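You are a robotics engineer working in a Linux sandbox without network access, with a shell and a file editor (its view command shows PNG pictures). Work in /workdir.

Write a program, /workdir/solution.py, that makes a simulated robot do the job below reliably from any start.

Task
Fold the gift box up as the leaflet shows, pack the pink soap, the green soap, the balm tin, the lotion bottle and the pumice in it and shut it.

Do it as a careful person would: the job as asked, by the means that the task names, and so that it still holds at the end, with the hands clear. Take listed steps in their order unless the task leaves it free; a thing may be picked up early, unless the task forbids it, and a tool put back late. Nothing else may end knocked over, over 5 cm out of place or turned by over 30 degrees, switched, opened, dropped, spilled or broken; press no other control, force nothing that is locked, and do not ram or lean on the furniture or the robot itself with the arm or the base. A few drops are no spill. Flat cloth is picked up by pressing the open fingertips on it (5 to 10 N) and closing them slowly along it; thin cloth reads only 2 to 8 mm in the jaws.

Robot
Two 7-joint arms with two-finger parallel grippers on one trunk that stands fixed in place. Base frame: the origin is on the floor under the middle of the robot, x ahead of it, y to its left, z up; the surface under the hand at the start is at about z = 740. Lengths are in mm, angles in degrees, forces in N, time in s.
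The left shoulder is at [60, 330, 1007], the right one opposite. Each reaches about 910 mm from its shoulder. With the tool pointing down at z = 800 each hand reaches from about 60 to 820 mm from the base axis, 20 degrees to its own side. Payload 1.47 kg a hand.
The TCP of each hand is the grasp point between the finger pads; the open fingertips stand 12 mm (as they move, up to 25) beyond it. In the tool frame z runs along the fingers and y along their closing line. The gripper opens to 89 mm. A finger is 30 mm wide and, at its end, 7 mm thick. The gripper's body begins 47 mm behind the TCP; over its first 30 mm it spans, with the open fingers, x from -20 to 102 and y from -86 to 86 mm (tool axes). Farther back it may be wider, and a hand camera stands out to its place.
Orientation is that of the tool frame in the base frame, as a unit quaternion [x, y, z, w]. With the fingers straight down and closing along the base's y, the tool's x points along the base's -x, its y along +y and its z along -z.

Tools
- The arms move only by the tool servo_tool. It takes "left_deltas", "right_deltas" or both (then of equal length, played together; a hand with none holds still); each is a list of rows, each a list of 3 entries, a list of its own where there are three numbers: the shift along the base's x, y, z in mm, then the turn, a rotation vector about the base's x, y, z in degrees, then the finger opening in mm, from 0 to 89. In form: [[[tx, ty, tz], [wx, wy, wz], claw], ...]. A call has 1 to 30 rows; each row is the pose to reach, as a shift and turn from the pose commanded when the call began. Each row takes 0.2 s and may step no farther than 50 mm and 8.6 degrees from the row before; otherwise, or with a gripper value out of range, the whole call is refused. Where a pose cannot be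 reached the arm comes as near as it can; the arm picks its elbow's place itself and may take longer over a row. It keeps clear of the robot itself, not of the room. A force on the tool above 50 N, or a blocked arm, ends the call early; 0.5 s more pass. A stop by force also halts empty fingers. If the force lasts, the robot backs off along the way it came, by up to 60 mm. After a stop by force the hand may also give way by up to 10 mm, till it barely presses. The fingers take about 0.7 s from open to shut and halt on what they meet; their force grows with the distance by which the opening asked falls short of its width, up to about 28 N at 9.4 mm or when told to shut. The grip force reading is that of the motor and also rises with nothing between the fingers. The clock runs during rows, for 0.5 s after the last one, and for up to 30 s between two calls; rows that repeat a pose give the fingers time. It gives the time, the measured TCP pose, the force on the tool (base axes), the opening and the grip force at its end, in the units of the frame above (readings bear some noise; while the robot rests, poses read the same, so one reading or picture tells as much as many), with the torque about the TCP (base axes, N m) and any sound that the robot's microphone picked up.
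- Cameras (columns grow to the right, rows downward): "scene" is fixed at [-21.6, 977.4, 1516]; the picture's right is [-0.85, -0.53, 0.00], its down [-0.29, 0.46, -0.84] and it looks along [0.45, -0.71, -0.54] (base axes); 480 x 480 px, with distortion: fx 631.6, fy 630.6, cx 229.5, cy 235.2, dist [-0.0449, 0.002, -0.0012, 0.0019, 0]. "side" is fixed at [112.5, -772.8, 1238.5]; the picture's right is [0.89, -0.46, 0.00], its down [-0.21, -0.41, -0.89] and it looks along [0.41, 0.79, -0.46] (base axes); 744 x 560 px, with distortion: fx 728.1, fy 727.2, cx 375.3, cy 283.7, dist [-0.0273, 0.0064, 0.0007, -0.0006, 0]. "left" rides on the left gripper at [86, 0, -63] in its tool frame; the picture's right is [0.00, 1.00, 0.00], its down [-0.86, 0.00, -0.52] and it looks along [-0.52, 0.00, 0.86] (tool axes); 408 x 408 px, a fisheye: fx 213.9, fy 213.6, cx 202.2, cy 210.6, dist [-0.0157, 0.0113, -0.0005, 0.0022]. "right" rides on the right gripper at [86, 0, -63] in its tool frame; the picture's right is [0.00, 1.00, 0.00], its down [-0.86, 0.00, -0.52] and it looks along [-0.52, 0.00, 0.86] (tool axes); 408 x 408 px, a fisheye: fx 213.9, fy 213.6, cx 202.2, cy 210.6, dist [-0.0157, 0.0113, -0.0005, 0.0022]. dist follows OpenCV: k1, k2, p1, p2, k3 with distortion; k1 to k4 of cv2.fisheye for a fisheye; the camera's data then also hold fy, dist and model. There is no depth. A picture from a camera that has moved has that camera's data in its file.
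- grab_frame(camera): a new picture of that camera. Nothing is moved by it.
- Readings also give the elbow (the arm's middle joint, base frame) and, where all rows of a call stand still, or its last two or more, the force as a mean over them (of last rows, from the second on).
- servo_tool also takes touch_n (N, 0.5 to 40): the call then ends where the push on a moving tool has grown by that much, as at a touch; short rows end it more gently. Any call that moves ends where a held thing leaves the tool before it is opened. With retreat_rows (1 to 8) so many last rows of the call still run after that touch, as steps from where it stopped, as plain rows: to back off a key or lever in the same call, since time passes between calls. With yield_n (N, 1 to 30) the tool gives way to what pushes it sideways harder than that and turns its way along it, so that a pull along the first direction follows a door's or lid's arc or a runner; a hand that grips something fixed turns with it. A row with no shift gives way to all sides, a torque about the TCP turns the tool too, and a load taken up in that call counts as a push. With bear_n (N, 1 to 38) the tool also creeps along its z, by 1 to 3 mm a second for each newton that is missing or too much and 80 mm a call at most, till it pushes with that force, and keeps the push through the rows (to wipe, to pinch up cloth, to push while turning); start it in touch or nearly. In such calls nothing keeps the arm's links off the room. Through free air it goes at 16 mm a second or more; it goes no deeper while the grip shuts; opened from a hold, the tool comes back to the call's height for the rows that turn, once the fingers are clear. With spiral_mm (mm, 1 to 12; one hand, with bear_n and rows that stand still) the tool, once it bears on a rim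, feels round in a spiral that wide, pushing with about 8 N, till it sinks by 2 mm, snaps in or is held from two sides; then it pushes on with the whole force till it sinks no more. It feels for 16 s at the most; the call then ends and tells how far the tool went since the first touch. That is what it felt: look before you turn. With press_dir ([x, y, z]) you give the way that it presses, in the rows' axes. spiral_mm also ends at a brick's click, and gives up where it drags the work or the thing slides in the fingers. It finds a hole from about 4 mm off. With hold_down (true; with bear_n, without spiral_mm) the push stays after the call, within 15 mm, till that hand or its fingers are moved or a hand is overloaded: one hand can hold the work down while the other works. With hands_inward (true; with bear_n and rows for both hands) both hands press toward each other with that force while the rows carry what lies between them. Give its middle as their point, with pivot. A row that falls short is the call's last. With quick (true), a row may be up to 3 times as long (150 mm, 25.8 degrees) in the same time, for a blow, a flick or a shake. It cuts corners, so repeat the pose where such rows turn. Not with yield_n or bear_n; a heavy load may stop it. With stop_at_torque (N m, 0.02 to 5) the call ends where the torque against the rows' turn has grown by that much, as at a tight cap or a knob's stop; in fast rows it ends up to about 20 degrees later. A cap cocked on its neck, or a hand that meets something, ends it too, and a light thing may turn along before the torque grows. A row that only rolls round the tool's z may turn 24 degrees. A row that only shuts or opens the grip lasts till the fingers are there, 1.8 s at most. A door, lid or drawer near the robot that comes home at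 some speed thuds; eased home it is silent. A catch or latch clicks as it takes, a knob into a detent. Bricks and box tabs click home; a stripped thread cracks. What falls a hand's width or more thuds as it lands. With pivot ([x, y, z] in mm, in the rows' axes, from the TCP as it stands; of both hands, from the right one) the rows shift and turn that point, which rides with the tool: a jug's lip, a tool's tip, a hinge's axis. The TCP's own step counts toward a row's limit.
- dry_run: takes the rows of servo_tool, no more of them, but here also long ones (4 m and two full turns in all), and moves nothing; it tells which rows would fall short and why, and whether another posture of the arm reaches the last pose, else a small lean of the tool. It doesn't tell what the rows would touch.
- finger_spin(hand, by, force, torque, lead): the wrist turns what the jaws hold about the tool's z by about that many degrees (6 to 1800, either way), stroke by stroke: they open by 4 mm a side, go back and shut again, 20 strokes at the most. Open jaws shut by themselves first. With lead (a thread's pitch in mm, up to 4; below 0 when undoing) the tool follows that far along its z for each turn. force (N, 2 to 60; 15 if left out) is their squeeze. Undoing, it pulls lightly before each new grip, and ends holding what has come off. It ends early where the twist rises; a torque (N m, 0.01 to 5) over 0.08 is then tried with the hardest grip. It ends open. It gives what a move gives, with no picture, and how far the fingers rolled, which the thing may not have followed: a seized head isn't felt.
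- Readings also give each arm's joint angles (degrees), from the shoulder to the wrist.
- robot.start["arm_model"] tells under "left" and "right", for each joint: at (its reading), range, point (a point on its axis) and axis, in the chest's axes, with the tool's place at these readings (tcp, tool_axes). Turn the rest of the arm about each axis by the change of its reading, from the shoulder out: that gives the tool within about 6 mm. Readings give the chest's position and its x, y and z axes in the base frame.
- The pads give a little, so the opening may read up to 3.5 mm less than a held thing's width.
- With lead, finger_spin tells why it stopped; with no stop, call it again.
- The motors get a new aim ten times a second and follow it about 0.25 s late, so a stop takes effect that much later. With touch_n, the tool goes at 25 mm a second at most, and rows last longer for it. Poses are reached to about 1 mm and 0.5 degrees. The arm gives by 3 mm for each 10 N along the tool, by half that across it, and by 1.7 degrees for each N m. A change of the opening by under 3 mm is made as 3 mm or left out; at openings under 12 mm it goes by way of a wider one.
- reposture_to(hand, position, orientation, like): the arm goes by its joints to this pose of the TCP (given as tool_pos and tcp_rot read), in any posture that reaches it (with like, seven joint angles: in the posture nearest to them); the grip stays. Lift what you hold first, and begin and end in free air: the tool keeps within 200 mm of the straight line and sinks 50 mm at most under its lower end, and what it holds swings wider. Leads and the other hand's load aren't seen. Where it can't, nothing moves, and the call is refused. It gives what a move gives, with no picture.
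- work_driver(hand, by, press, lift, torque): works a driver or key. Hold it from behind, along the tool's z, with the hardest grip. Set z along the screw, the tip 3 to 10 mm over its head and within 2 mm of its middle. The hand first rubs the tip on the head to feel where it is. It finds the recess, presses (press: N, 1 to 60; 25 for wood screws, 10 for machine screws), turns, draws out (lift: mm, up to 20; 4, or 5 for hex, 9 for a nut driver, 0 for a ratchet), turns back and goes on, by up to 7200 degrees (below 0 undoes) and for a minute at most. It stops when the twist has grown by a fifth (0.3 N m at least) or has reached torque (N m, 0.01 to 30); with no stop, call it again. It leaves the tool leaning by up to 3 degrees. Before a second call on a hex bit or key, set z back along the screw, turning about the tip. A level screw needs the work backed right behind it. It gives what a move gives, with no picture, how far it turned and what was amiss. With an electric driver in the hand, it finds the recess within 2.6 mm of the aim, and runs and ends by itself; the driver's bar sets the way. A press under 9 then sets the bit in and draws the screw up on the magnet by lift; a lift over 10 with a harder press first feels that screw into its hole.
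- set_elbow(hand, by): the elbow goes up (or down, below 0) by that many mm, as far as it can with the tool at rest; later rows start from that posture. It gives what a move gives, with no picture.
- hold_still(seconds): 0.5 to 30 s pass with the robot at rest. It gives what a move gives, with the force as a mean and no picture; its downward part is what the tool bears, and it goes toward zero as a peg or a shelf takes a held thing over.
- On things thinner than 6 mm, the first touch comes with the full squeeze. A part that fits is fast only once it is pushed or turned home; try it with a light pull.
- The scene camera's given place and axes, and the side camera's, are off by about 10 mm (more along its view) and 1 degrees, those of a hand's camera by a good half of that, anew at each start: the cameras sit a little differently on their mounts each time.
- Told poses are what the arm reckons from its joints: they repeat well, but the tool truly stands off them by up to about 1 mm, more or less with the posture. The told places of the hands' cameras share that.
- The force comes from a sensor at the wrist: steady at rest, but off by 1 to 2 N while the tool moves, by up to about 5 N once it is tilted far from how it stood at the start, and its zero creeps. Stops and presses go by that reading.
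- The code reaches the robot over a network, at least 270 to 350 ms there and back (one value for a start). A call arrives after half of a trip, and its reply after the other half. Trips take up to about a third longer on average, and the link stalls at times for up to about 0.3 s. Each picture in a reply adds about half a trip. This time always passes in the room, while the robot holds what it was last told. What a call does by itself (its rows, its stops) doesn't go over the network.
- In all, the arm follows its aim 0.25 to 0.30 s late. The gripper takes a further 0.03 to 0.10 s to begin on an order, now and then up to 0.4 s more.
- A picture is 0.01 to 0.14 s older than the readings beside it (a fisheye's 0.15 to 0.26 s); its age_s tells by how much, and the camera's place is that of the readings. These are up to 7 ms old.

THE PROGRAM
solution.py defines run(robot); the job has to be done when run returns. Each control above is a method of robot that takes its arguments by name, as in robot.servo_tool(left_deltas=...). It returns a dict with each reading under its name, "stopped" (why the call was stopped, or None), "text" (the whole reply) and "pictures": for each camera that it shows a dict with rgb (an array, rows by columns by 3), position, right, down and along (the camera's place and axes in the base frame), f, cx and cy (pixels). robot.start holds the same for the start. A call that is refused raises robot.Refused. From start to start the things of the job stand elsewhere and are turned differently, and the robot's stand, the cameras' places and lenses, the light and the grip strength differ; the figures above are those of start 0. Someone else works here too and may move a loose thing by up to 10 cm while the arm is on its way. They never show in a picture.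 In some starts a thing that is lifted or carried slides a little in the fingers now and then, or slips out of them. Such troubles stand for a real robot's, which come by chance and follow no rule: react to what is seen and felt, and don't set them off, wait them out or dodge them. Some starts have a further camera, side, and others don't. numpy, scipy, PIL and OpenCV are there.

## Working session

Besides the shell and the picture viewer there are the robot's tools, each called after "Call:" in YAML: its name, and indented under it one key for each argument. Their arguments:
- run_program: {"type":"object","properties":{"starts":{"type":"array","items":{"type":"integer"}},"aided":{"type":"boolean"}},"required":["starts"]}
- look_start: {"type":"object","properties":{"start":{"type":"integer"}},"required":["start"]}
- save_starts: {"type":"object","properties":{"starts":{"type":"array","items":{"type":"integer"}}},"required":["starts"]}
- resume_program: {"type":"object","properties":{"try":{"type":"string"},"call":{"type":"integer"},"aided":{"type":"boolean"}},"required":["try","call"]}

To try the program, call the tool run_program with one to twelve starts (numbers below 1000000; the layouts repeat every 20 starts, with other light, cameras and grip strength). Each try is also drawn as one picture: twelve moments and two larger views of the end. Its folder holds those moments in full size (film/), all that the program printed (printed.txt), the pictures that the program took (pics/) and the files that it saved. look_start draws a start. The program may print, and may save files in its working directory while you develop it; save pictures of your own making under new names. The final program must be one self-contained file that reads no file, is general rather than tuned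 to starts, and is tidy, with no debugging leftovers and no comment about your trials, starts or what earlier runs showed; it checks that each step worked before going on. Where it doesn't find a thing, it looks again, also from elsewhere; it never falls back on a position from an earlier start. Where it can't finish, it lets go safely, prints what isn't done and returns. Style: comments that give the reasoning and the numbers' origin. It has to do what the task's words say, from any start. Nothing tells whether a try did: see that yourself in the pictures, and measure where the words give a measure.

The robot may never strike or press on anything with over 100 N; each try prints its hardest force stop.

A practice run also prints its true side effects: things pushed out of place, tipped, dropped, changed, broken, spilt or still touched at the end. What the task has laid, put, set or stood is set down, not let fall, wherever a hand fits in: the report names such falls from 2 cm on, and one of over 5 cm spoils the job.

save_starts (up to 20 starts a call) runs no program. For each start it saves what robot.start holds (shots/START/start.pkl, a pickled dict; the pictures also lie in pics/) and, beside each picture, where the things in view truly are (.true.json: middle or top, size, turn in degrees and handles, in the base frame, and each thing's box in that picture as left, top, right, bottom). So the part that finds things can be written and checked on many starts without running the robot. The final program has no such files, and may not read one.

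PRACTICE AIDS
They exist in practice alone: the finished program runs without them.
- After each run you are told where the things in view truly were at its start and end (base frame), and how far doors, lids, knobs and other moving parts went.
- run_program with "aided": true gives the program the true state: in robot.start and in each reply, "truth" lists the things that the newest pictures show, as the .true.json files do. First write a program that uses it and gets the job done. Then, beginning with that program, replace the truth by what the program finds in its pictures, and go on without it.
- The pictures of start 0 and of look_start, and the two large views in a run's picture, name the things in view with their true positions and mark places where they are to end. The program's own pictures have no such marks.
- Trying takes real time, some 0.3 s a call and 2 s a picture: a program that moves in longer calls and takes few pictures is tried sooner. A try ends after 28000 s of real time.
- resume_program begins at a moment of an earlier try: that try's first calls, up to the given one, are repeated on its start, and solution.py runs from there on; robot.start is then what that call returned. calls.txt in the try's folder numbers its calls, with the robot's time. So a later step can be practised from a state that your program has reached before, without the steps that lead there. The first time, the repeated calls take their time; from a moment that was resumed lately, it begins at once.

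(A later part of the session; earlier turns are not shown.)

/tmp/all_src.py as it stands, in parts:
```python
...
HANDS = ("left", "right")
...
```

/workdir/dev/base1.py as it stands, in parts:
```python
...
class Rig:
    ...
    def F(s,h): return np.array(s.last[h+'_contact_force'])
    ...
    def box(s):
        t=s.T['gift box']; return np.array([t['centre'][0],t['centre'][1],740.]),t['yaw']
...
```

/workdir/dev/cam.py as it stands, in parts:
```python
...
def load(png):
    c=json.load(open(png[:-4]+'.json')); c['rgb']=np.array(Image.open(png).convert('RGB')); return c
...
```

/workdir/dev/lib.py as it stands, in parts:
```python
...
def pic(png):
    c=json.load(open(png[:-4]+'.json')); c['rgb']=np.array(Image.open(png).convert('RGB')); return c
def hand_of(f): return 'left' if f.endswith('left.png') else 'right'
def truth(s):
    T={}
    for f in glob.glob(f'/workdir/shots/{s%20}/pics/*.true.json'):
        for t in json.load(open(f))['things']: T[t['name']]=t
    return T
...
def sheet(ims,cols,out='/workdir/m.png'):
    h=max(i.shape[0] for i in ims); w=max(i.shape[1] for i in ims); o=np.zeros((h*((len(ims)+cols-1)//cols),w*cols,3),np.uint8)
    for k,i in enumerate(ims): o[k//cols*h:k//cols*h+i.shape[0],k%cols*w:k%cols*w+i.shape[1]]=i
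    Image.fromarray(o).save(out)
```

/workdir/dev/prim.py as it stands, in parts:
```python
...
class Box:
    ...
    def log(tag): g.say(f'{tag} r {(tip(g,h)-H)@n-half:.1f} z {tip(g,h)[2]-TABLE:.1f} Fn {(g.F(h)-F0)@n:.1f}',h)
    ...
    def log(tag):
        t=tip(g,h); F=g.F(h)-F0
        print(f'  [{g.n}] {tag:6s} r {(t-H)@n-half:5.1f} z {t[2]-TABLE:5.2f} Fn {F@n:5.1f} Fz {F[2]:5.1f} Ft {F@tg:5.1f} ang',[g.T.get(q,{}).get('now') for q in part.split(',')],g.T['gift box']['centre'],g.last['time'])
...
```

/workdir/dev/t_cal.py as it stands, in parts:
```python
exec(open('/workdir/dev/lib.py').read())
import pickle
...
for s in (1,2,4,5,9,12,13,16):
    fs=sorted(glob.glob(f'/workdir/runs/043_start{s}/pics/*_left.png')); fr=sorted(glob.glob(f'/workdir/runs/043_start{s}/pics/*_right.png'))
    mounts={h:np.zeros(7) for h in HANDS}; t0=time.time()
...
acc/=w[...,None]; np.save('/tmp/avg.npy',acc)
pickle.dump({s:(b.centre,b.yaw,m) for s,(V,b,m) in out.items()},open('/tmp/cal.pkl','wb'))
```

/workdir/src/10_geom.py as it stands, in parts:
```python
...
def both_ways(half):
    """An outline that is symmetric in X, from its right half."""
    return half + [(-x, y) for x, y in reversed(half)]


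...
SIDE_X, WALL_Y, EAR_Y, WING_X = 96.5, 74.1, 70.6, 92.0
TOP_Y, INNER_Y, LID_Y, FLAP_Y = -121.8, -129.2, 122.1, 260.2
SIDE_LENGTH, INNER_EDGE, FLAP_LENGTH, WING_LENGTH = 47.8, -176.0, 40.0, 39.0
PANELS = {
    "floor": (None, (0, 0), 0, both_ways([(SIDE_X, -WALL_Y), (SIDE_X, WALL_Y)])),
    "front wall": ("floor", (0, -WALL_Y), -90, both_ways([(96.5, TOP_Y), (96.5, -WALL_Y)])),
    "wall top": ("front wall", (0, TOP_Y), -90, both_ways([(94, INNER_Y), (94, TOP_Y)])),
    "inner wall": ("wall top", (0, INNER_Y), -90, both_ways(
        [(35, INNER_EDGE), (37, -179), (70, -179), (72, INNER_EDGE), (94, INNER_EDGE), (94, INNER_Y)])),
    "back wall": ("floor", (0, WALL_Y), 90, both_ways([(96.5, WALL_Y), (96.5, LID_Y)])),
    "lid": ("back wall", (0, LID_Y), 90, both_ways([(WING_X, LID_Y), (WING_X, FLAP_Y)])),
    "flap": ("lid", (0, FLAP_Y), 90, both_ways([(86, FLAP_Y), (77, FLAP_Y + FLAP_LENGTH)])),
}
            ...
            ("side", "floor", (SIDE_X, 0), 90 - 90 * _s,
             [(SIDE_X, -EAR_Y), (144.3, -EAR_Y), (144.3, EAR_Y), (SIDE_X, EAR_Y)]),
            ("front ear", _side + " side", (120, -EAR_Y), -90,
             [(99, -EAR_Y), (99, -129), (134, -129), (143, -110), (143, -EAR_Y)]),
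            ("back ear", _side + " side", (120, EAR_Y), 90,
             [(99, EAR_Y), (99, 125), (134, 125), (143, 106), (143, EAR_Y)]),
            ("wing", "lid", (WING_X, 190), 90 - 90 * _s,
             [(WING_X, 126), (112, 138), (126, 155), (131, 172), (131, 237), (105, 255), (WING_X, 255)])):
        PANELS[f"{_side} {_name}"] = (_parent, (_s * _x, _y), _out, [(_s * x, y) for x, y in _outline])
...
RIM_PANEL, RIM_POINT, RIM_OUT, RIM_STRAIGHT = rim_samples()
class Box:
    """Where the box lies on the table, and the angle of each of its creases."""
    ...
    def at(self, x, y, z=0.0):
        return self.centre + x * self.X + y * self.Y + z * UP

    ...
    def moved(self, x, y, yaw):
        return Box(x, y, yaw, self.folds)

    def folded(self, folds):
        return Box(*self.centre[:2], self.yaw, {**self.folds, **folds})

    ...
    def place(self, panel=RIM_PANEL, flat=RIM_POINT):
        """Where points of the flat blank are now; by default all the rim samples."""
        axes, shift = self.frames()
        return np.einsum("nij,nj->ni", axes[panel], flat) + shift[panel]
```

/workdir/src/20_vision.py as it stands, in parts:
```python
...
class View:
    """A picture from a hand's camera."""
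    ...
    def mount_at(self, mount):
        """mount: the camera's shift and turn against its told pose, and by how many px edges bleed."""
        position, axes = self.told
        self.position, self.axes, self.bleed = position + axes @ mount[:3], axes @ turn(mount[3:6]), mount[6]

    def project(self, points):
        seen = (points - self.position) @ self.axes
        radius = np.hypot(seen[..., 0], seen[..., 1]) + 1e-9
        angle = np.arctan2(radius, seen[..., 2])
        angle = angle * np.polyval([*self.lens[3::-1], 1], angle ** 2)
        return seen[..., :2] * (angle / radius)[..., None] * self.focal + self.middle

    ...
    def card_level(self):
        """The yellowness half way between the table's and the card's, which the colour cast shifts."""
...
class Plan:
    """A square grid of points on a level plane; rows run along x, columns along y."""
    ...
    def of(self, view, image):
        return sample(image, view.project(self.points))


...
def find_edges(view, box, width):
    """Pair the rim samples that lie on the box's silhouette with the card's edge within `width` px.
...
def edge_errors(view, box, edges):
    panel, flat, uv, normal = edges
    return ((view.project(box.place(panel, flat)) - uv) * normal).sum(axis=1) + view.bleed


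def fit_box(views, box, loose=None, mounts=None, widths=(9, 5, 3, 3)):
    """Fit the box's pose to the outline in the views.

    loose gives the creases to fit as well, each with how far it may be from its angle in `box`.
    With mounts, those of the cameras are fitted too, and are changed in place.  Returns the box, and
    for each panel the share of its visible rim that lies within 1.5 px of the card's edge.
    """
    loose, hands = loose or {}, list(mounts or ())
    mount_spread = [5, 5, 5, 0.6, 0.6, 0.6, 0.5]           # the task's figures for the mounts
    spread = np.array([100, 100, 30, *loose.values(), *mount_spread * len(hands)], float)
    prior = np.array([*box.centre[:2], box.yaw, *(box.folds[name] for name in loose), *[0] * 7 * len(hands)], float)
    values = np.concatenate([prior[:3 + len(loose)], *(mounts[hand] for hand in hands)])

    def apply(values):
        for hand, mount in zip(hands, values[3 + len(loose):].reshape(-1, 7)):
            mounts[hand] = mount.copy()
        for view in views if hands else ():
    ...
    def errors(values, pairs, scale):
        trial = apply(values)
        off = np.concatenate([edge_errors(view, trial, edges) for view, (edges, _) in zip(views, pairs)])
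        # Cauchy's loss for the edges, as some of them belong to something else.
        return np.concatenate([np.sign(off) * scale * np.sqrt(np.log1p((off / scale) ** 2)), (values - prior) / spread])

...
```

View /workdir/m.png

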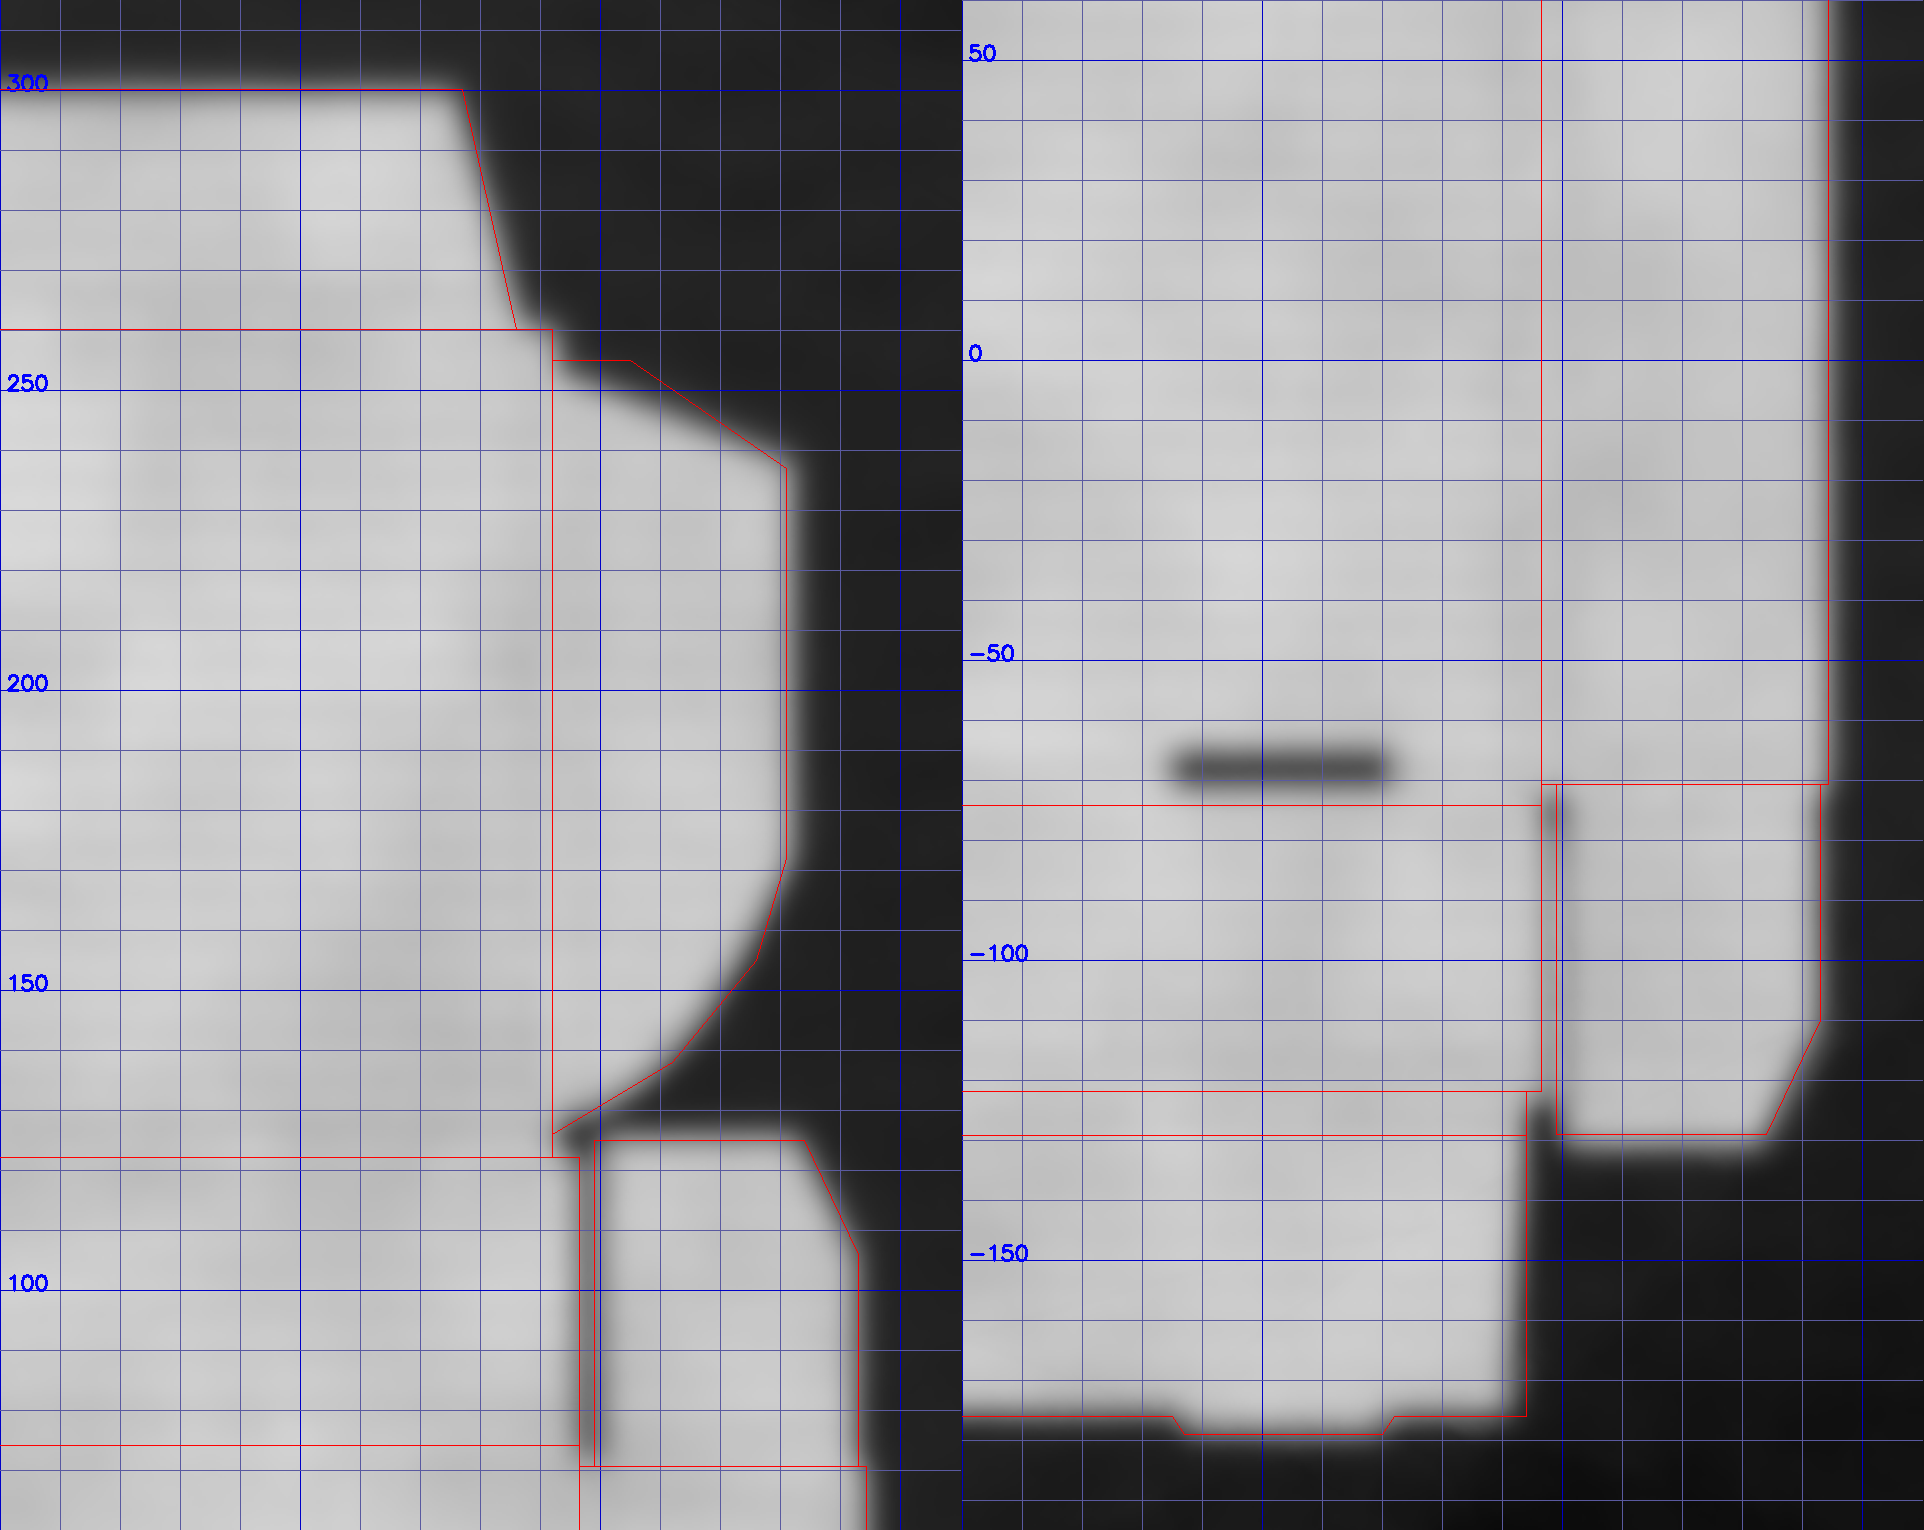

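```bash
cd /workdir; python3 - <<'E'
import re
s=open('src/10_geom.py').read()
s=s.replace("[(35, INNER_EDGE), (37, -179), (70, -179), (72, INNER_EDGE), (94, INNER_EDGE), (94, INNER_Y)]","[(35, INNER_EDGE), (37, -179), (70, -179), (72, INNER_EDGE), (91.5, INNER_EDGE), (94, INNER_Y)]")
s=s.replace("[(WING_X, 126), (112, 138), (126, 155), (131, 172), (131, 237), (105, 255), (WING_X, 255)]","[(WING_X, 128), (112, 137), (126, 155), (132, 172), (132, 238), (WING_X, 254)]")
s=s.replace("[(99, -EAR_Y), (99, -129), (134, -129), (143, -110), (143, -EAR_Y)]","[(99, -EAR_Y), (99, -131), (134, -131), (143, -112), (143, -EAR_Y)]")
open('src/10_geom.py','w').write(s)
E
cat > dev/t_out.py <<'E'
exec(open('/workdir/dev/lib.py').read())
import pickle,collections
cal=pickle.load(open('/tmp/cal.pkl','rb')); D=collections.defaultdict(list); names=list(PANELS)
for s,(c,yaw,mounts) in cal.items():
    fs=sorted(glob.glob(f'/workdir/runs/043_start{s}/pics/*_left.png')); fr=sorted(glob.glob(f'/workdir/runs/043_start{s}/pics/*_right.png'))
    b=Box(c[0],c[1],yaw)
    for f in fs[:4]+fr[2:5]:
        v=View(hand_of(f),pic(f),mounts[hand_of(f)]); e,_=find_edges(v,b,3); r=edge_errors(v,b,e)
        for p,fl,n,ri in zip(e[0],e[1],e[3],r):
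            k=np.argmin(np.linalg.norm(RIM_POINT[:,:2]-fl[:2],axis=1)+1e3*(RIM_PANEL!=p))
            P=b.at(*fl); sc=(v.project(P+b.at(*RIM_OUT[k])-b.centre)-v.project(P))@n
            if sc>0.45: D[names[p].replace('left ','').replace('right ',''),round(abs(RIM_OUT[k][0]),2),round(RIM_OUT[k][1],2),int(abs(fl[0])>72 or abs(fl[0])<35) if 'inner' in names[p] else 0].append((abs(fl[0]),fl[1],-ri/sc,fl[2]))
for k,v in sorted(D.items()):
    v=np.array(v); t=v[:,0] if abs(k[2])>0.7 else v[:,1]
    if len(v)<15: continue
    a=np.polyfit(t,v[:,2],1) if np.ptp(t)>1 else (0,v[:,2].mean())
    print(k,len(v),'t',t.min().round(),t.max().round(),'out',np.polyval(a,[t.min(),t.max()]),'sd',v[:,2].std().round(2),'top/bottom',v[v[:,3]>1,2].mean().round(2),v[v[:,3]<1,2].mean().round(2) if (v[:,3]<1).any() else None)
E
python3 dev/t_cal.py | grep -v array; python3 dev/t_out.py 2>/dev/null
```

```text
1 [415.0, 181.0] -68.0 single [422.82 178.45] -68.32 bundle [415.95 181.71] -69.26 1618.0 1622.0 rms 0.35 t 1.5 2.3
     [ 6.33 -4.96 -7.25 -0.43 -0.69  0.48 -0.19] [-1.04  2.17 -0.68 -0.35 -0.42  1.04 -0.57]
2 [433.0, 160.0] -115.0 single [427.31 155.37] -115.25 bundle [433.32 159.12] -115.16 1640.0 1641.0 rms 0.3 t 1.4 2.5
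     [ 2.75  2.91  6.85 -0.23  0.14 -0.04 -0.17] [-2.66  0.01  0.18  0.14  0.34 -0.18 -0.4 ]
4 [478.0, 228.0] -66.0 single [476.05 221.42] -65.69 bundle [479.28 228.17] -65.78 1650.0 1651.0 rms 0.29 t 1.4 2.5
     [ 5.16  0.05  3.03 -0.24  0.2   0.25 -0.19] [ 0.19  5.86  9.82 -0.21  0.1  -0.3  -0.44]
5 [371.0, 322.0] -73.0 single [371.2  316.94] -73.06 bundle [370.68 320.66] -72.63 1474.0 1493.0 rms 0.41 t 1.4 2.3
     [ 0.64 -0.08 -1.97  0.12  0.56 -0.1  -0.12] [ 5.66 -2.54  0.95  0.46  0.12 -0.46 -0.4 ]
9 [348.0, 236.0] -42.0 single [345.22 229.74] -42.87 bundle [348.69 237.62] -42.45 1511.0 1543.0 rms 0.43 t 1.4 2.2
     [ 4.94  3.96  4.05  0.09  0.58 -0.12 -0.19] [-0.56  5.41  5.67  0.02 -0.11  0.52 -0.12]
12 [462.0, 222.0] 17.0 single [458.36 226.87] 17.25 bundle [461.1  224.09] 16.74 1717.0 1721.0 rms 0.3 t 1.4 2.2
     [ 0.69 -0.24 -6.03 -0.8  -0.27  0.3  -0.18] [ 4.55 -3.27 -3.55  0.3   0.36  0.43 -0.26]
13 [401.0, 265.0] -78.0 single [397.66 265.9 ] -77.56 bundle [401.13 264.41] -78.06 1701.0 1707.0 rms 0.27 t 1.5 2.1
     [ 2.84  1.19  1.88 -0.13 -0.64  0.19 -0.2 ] [ 4.97 -3.67  2.38 -0.18  0.07  0.35 -0.11]
16 [439.0, 58.0] -66.0 single [440.93  58.43] -66.51 bundle [439.13  59.11] -66.24 1662.0 1662.0 rms 0.29 t 2.0 2.2
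     [ 5.99  1.95 -9.62 -0.12 -0.35 -0.33 -0.18] [ -0.59   2.18 -10.42   0.1   -0.04   0.27  -0.1 ]
('back ear', np.float64(0.0), np.float64(1.0), 0) 305 t 104.0 129.0 out [0.47 0.72] sd 0.48 top/bottom 0.53 0.73
('back ear', np.float64(0.9), np.float64(0.43), 0) 171 t 111.0 120.0 out [-0.45 -0.71] sd 0.34 top/bottom -0.56 -0.66
('back ear', np.float64(1.0), np.float64(0.0), 0) 374 t 76.0 101.0 out [-0.24 -0.18] sd 0.31 top/bottom -0.18 -0.26
('flap', np.float64(0.0), np.float64(1.0), 0) 449 t 2.0 72.0 out [-0.24 -0.65] sd 0.34 top/bottom -0.45 None
('flap', np.float64(0.98), np.float64(0.22), 0) 299 t 265.0 295.0 out [ 0.98 -1.08] sd 0.75 top/bottom -0.03 -0.04
('front ear', np.float64(0.0), np.float64(-1.0), 0) 347 t 104.0 129.0 out [0.58 0.45] sd 0.45 top/bottom 0.53 0.5
('front ear', np.float64(0.9), np.float64(-0.43), 0) 180 t -126.0 -117.0 out [-0.63 -0.41] sd 0.88 top/bottom -0.46 -0.87
('front ear', np.float64(1.0), np.float64(-0.0), 0) 442 t -107.0 -76.0 out [-0.15 -0.27] sd 0.33 top/bottom -0.2 -0.23
('inner wall', np.float64(0.0), np.float64(-1.0), 0) 301 t 42.0 65.0 out [-0.06 -0.08] sd 0.62 top/bottom -0.06 -0.43
('inner wall', np.float64(0.0), np.float64(-1.0), 1) 503 t 0.0 87.0 out [-0.06 -0.05] sd 0.61 top/bottom -0.04 -0.34
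('inner wall', np.float64(1.0), np.float64(-0.05), 1) 459 t -171.0 -134.0 out [-0.37 -0.22] sd 0.45 top/bottom -0.29 -0.31
('lid', np.float64(0.0), np.float64(1.0), 0) 30 t 87.0 87.0 out [1.5 1.5] sd 0.49 top/bottom 1.51 1.24
('lid', np.float64(1.0), np.float64(0.0), 0) 83 t 127.0 255.0 out [1.15 1.33] sd 0.55 top/bottom 1.17 1.32
('side', np.float64(1.0), np.float64(-0.0), 0) 1827 t -66.0 66.0 out [0.38 0.3 ] sd 0.26 top/bottom 0.36 0.29
('wing', np.float64(0.37), np.float64(0.93), 0) 274 t 96.0 128.0 out [-0.26 -0.12] sd 0.35 top/bottom -0.19 -0.15
('wing', np.float64(0.41), np.float64(-0.91), 0) 58 t 102.0 107.0 out [0.87 0.18] sd 0.39 top/bottom 0.19 0.32
('wing', np.float64(0.79), np.float64(-0.61), 0) 285 t 141.0 151.0 out [-0.8  -1.54] sd 0.51 top/bottom -1.24 -1.12
('wing', np.float64(0.94), np.float64(-0.33), 0) 193 t 159.0 168.0 out [-1.46 -0.29] sd 0.61 top/bottom -0.88 -0.89
('wing', np.float64(1.0), np.float64(-0.0), 0) 616 t 177.0 233.0 out [0.21 0.21] sd 0.31 top/bottom 0.23 0.19
```

```bash
cd /workdir; python3 - <<'E'
s=open('src/10_geom.py').read()
s=s.replace("(91.5, INNER_EDGE), (94, INNER_Y)]","(91.2, INNER_EDGE), (93.8, INNER_Y)]")
s=s.replace("[(WING_X, 128), (112, 137), (126, 155), (132, 172), (132, 238), (WING_X, 254)]","[(WING_X, 127.3), (111, 136.5), (123.5, 154), (132, 174), (132, 238), (WING_X, 253.7)]")
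s=s.replace("[(99, -EAR_Y), (99, -131), (134, -131), (143, -112), (143, -EAR_Y)]","[(99, -EAR_Y), (99, -131.5), (133, -131.5), (142.7, -112), (142.7, -EAR_Y)]")
s=s.replace("[(99, EAR_Y), (99, 125), (134, 125), (143, 106), (143, EAR_Y)]","[(99, EAR_Y), (99, 125.6), (133, 125.6), (142.7, 106), (142.7, EAR_Y)]")
s=s.replace("(144.3, -EAR_Y), (144.3, EAR_Y)","(144.5, -EAR_Y), (144.5, EAR_Y)")
s=s.replace("both_ways([(86, FLAP_Y), (77, FLAP_Y + FLAP_LENGTH)])","both_ways([(87.3, FLAP_Y), (75.6, FLAP_Y + FLAP_LENGTH)])")
s=s.replace("47.8, -176.0, 40.0, 39.0","48.0, -176.0, 39.5, 40.0")
open('src/10_geom.py','w').write(s)
s=open('src/20_vision.py').read()
s=s.replace("mount_spread = [5, 5, 5, 0.6, 0.6, 0.6, 0.5]","mount_spread = [*MS]")
s=s.replace("return np.concatenate([np.sign(off) * scale","return np.concatenate([WT * np.sign(off) * scale")
s="MS=[5,5,5,.6,.6,.6,.5]; WT=1\n"+s
open('src/20_vision.py','w').write(s)
E
cat >> dev/lib.py <<'E'
FLAT={'gift box':(0,0),'back wall':(0,98.1),'front wall':(0,-98.1),'inner wall':(0,-152.7),'wall top':(0,-125.6),'lid':(0,191),'left side':(-120.6,0),'right side':(120.6,0),'left back ear':(-120.4,97.8),'right back ear':(120.4,97.8),'left front ear':(-120.4,-99.8),'right front ear':(120.4,-99.8),'left lid wing':(-110,194.3),'right lid wing':(110,194.3)}
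def true_pose(files):
    T={}
    for f in files:
        for t in json.load(open(f))['things']: T[t['name'].replace('gift box ','')]=t
    A=np.array([FLAT[k] for k in FLAT if k in T]); B=np.array([T[k]['centre'][:2] for k in FLAT if k in T])
    a=(A-A.mean(0))@[1,1j]; b=(B-B.mean(0))@[1,1j]; r=(b*a.conj()).sum(); r/=abs(r); c=B.mean(0)@[1,1j]-r*(A.mean(0)@[1,1j])
    return np.array([c.real,c.imag,np.degrees(np.angle(r))])
E
cat > dev/t_cal2.py <<'E'
exec(open('/workdir/dev/lib.py').read())
for name,li,ri,ms,wt in (('near',[0,1,2,3],[2,3,4],[5,5,5,.6,.6,.6,.5],1),('near w',[0,1,2,3],[2,3,4],[4,4,4,.33,.33,.33,.5],.15),('all w',[0,1,2,3,4],[0,1,2,3,4],[4,4,4,.33,.33,.33,.5],.15),('all ww',[0,1,2,3,4],[0,1,2,3,4],[4,4,4,.33,.33,.33,.5],.3)):
  MS=ms; WT=wt; E=[]
  for s in (1,2,4,5,9,12,13,16):
    fs=sorted(glob.glob(f'/workdir/runs/043_start{s}/pics/*_left.png')); fr=sorted(glob.glob(f'/workdir/runs/043_start{s}/pics/*_right.png'))
    mounts={h:np.zeros(7) for h in HANDS}; tp=true_pose(glob.glob(f'/workdir/shots/{s}/pics/*.true.json')+glob.glob(f'/workdir/runs/043_start{s}/pics/*.true.json'))
    V=[View(hand_of(f),pic(f),mounts[hand_of(f)]) for f in [fs[i] for i in li]+[fr[i] for i in ri]]
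    b,hit,due=fit_box(V,Box(*(tp+[3,-3,.5])),mounts=mounts)
    E.append(np.r_[b.centre[:2],b.yaw]-tp)
  print(name); print(np.array(E).T)
E
python3 dev/t_cal2.py
```

```text
near
[[ 1.18  0.24  1.01  0.06  0.7  -0.5   0.07  0.23]
 [ 0.72 -0.84 -0.   -1.01  1.74  1.98 -0.28  1.52]
 [-0.72 -0.04 -0.12 -0.01 -0.16 -0.12 -0.08  0.03]]
near w
[[ 1.03  0.39  1.16  0.19  0.45 -0.52 -0.04  0.12]
 [ 0.11 -0.78  0.06 -0.72  1.68  2.   -0.38  1.3 ]
 [ 0.02 -0.18 -0.14 -0.27 -0.11  0.14  0.25  0.1 ]]
all w
[[ 0.97  0.39  1.21  0.17  0.42 -0.49  0.04  0.03]
 [ 0.26 -0.81  0.04 -0.84  1.62  2.   -0.4   1.32]
 [-0.06 -0.15 -0.09 -0.17 -0.12  0.12  0.19  0.08]]
all ww
[[ 1.17  0.32  1.1   0.07  0.61 -0.5   0.04  0.17]
 [ 0.42 -0.82  0.03 -0.93  1.64  2.02 -0.42  1.44]
 [-0.18 -0.08 -0.08 -0.05 -0.12  0.05  0.08  0.05]]
```

```bash
cd /workdir; python3 - <<'E'
s=open('src/20_vision.py').read()
s=s.replace("MS=[5,5,5,.6,.6,.6,.5]; WT=1\n","")
i=s.index("def fit_box(")
s=s[:i]+'''def fit_box(views, box, loose=None, mount=None, widths=(9, 5, 3, 3)):
    """Fit the box's pose to the outline in the views.

    `loose` names creases to fit as well, each with how far it may be from its angle in `box`.  With
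    `mount`, the views are of one camera, whose mount is fitted too and changed in place.
    """
    loose = loose or {}
    count = 3 + len(loose)
    values = np.array([*box.centre[:2], box.yaw, *(box.folds[name] for name in loose)])
    spread = np.array([100, 100, 30, *loose.values()], float)
    prior = values.copy()
    if mount is not None:       # the task gives about 6 mm and 0.6 degrees for all three axes together
        values, prior = np.append(values, mount), np.append(prior, np.zeros(7))
        spread = np.append(spread, [4, 4, 4, 0.33, 0.33, 0.33, 0.5])

    def apply(values):
        if mount is not None:
            mount[:] = values[count:]
            for view in views:
                view.mount_at(mount)
        return box.moved(*values[:3]).folded(dict(zip(loose, values[3:count])))

    def errors(values, pairs, scale):
        trial = apply(values)
        off = np.concatenate([edge_errors(view, trial, edges) for view, edges in zip(views, pairs)])
        # Cauchy's loss, as some edges belong to something else.  All edges of a view share the arm's
        # error of pose, so each counts far less than its own sharpness would allow.
        off = 0.2 * np.sign(off) * scale * np.sqrt(np.log1p((off / scale) ** 2))
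        return np.concatenate([off, (values - prior) / spread])

    for width in widths:
        pairs = [find_edges(view, apply(values), width)[0] for view in views]
        values = least_squares(errors, values, args=(pairs, width / 4), x_scale=spread, max_nfev=8).x
    return apply(values)


def agreement(views, box, panels=PANELS):
    """How many rim samples of these panels lie on the card's edge, and how many of them are in view."""
    numbers = [list(PANELS).index(name) for name in panels]
    hits = due = 0
    for view in views:
        edges, expected = find_edges(view, box, 3)
        hits += np.isin(edges[0][abs(edge_errors(view, box, edges)) < 1.5], numbers).sum()
        due += np.isin(expected, numbers).sum()
    return hits, due


'''
open('src/20_vision.py','w').write(s)
E
cat > dev/t_cal3.py <<'E'
exec(open('/workdir/dev/lib.py').read())
import pickle
out={}
for s in (1,2,4,5,9,12,13,16):
    tp=true_pose(glob.glob(f'/workdir/shots/{s}/pics/*.true.json')+glob.glob(f'/workdir/runs/043_start{s}/pics/*.true.json')); out[s]={}
    for h in HANDS:
        fs=sorted(glob.glob(f'/workdir/runs/043_start{s}/pics/*_{h}.png'))[:5]; m=np.zeros(7)
        V=[View(h,pic(f),m) for f in fs]; b=fit_box(V,Box(*(tp+[3,-3,.5])),mount=m); out[s][h]=m; out[s]['box']=(*b.centre[:2],b.yaw)
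        print(s,h,np.r_[b.centre[:2],b.yaw]-tp,m,[tuple(map(int,agreement([v],b))) for v in V])
pickle.dump(out,open('/workdir/dev/cal.pkl','wb'))
rows=[]
for s in out:
    for h,idx in (('left',(0,3)),('right',(0,2))):
        fs=sorted(glob.glob(f'/workdir/runs/043_start{s}/pics/*_{h}.png'))
        for i in idx:
            v=View(h,pic(fs[i]),out[s][h]); P=Plan((500,100),550,2.5); im=(P.of(v,v.rgb)*P.of(v,v.inside.astype(np.float32))[...,None]).astype(np.uint8)
            rows.append(im[::-1,::-1][30:-50])
sheet(rows,4)
E
python3 dev/t_cal3.py
```

```text
1 left [ 2.07 -0.01  0.04] [ 2.06 -2.39 -6.41 -0.14 -0.01 -0.03 -0.19] [(248, 250), (223, 224), (223, 223), (225, 225), (168, 168)]
1 right [-0.37  0.75  0.09] [-2.87  3.58 -1.73 -0.21 -0.02  0.23 -0.28] [(164, 164), (113, 113), (229, 229), (206, 206), (235, 235)]
2 left [ 0.14 -0.94 -0.09] [ 2.9   3.32  6.05 -0.18  0.1  -0.03  0.  ] [(232, 232), (222, 222), (235, 235), (230, 230), (130, 130)]
2 right [ 0.85 -0.58 -0.22] [-1.35 -0.41 -0.33  0.06  0.14 -0.07 -0.21] [(145, 145), (115, 115), (229, 229), (236, 236), (222, 222)]
4 left [ 0.96 -0.3   0.02] [ 4.87  0.74  2.37 -0.19  0.22  0.14 -0.03] [(239, 239), (225, 225), (238, 238), (227, 227), (178, 178)]
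4 right [ 1.71  0.58 -0.21] [ 0.67  5.58  7.69 -0.28  0.   -0.22 -0.03] [(164, 164), (97, 97), (229, 229), (242, 242), (226, 226)]
5 left [-0.19 -0.98 -0.15] [ 2.54 -0.36 -1.92  0.08  0.28 -0.05 -0.1 ] [(220, 220), (199, 207), (210, 210), (194, 194), (181, 181)]
5 right [ 0.58 -0.53 -0.15] [ 5.03 -3.46 -0.24  0.29  0.16 -0.29 -0.12] [(186, 186), (83, 83), (199, 200), (182, 188), (239, 242)]
9 left [ 0.67  1.88 -0.23] [ 5.68  2.59  2.84 -0.11  0.44 -0.05 -0.03] [(228, 232), (212, 215), (214, 227), (198, 204), (166, 173)]
9 right [-0.05  1.14  0.14] [-0.67  4.63  4.91 -0.04 -0.02  0.17 -0.02] [(0, 0), (92, 101), (194, 197), (199, 204), (230, 233)]
12 left [-0.2   2.07  0.15] [-0.54  2.72 -4.22 -0.38 -0.09  0.09 -0.4 ] [(258, 259), (241, 242), (256, 256), (215, 216), (170, 171)]
12 right [-0.91  1.86  0.12] [ 4.83 -3.94 -3.68  0.23  0.37  0.17 -0.16] [(25, 25), (120, 120), (223, 223), (246, 246), (241, 242)]
13 left [ 0.37 -0.49  0.2 ] [ 0.18  1.37  1.82 -0.11 -0.26  0.03 -0.08] [(258, 259), (226, 227), (237, 237), (236, 236), (209, 209)]
13 right [-0.49 -0.37  0.2 ] [ 4.1  -2.43  2.26 -0.02  0.21  0.07 -0.08] [(74, 74), (116, 116), (235, 236), (223, 223), (257, 257)]
16 left [ 0.1   1.77 -0.01] [ 3.02  1.94 -8.01 -0.05  0.02 -0.14 -0.32] [(240, 240), (225, 225), (230, 230), (234, 234), (114, 114)]
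16 right [-0.04  0.81  0.09] [-0.72  0.8  -8.57 -0.02 -0.02  0.19 -0.29] [(169, 169), (185, 185), (233, 233), (227, 227), (239, 239)]
```

View /workdir/m.png

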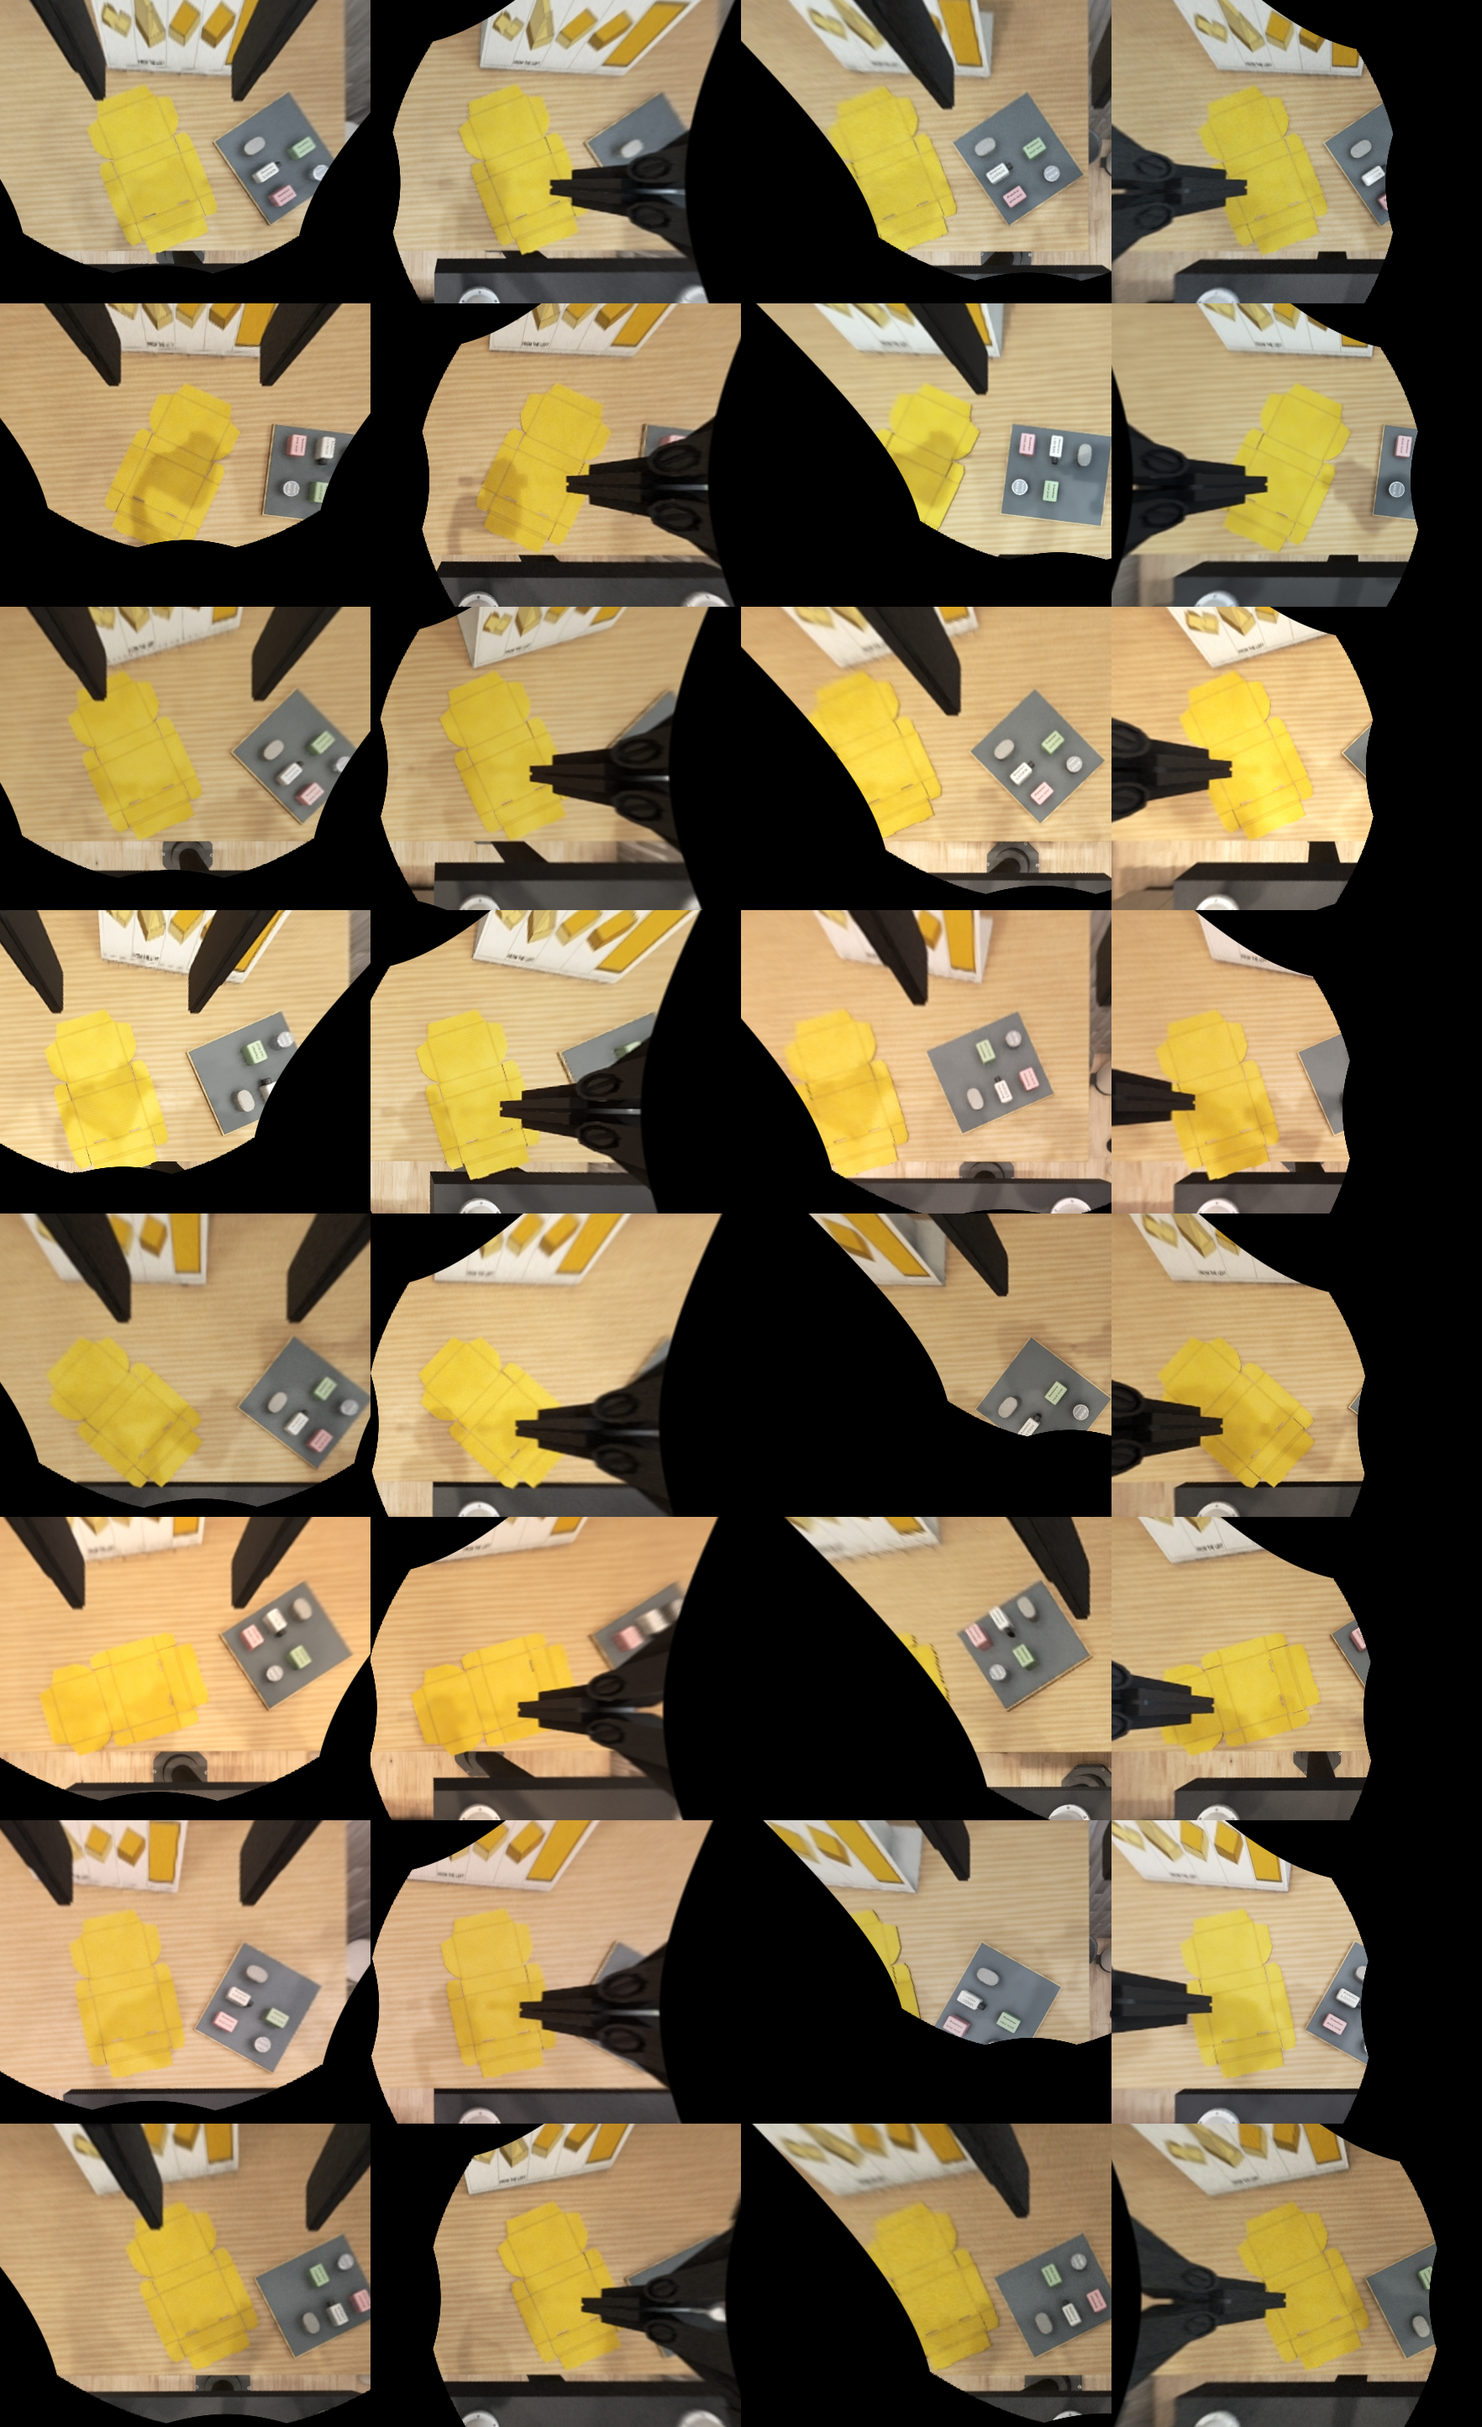

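```bash
cd /workdir; cat > dev/t_col.py <<'E'
exec(open('/workdir/dev/lib.py').read())
import pickle,collections
cal=pickle.load(open('/workdir/dev/cal.pkl','rb')); D=collections.defaultdict(list); ims=[]
for s in cal:
    T=truth(s)
    for f in glob.glob(f'/workdir/runs/043_start{s}/pics/*.true.json'):
        for t in json.load(open(f))['things']: T[t['name']]=t
    fr=sorted(glob.glob(f'/workdir/runs/043_start{s}/pics/*_right.png')); fl=sorted(glob.glob(f'/workdir/runs/043_start{s}/pics/*_left.png'))
    for f in (fr[0],fr[1],fr[5],fr[6],fl[0]):
        h=hand_of(f); v=View(h,pic(f),cal[s][h]); L=np.log(cv2.blur(v.rgb,(3,3))+5); F=np.dstack([L[...,0]-L[...,1],L[...,1]-L[...,2],L[...,1]])
        lev=v.card_level(); wood=(v.clear>0)&(v.yellow<lev)&(v.yellow>0.055); w=np.median(F[wood],0); D['wood abs'].append(w)
        card=(v.clear>0)&(v.yellow>lev)
        if card.sum()>500: D['card'].append(np.median(F[card],0)-w)
        for n in ('pink soap','green soap','balm tin','lotion bottle','pumice','gift box fittings board'):
            t=T[n]; r=100 if 'board' in n else 12; P=Plan(t['centre'],r,2,9 if 'board' in n else 29)
            if P.of(v,v.clear).mean()>0.8: D[n].append(np.median(P.of(v,F).reshape(-1,3),0)-w)
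        if f==fr[5]:
            P=Plan(T['gift box fittings board']['centre'],200,1,20); G=P.of(v,F)-w
            ims+=[P.of(v,v.rgb).astype(np.uint8),np.clip(np.dstack([128+G[...,0]*400,160+G[...,1]*300,128+G[...,2]*0]),0,255).astype(np.uint8)]
for k,v in D.items(): v=np.array(v); print(k,len(v),'mean',v.mean(0),'sd',v.std(0),'min',v.min(0),'max',v.max(0))
sheet(ims,4)
E
python3 dev/t_col.py
```

```text
Traceback (most recent call last):
  File "/workdir/dev/t_col.py", line 15, in <module>
    t=T[n]; r=100 if 'board' in n else 12; P=Plan(t['centre'],r,2,9 if 'board' in n else 29)
      ~^^^
KeyError: 'gift box fittings board'
```

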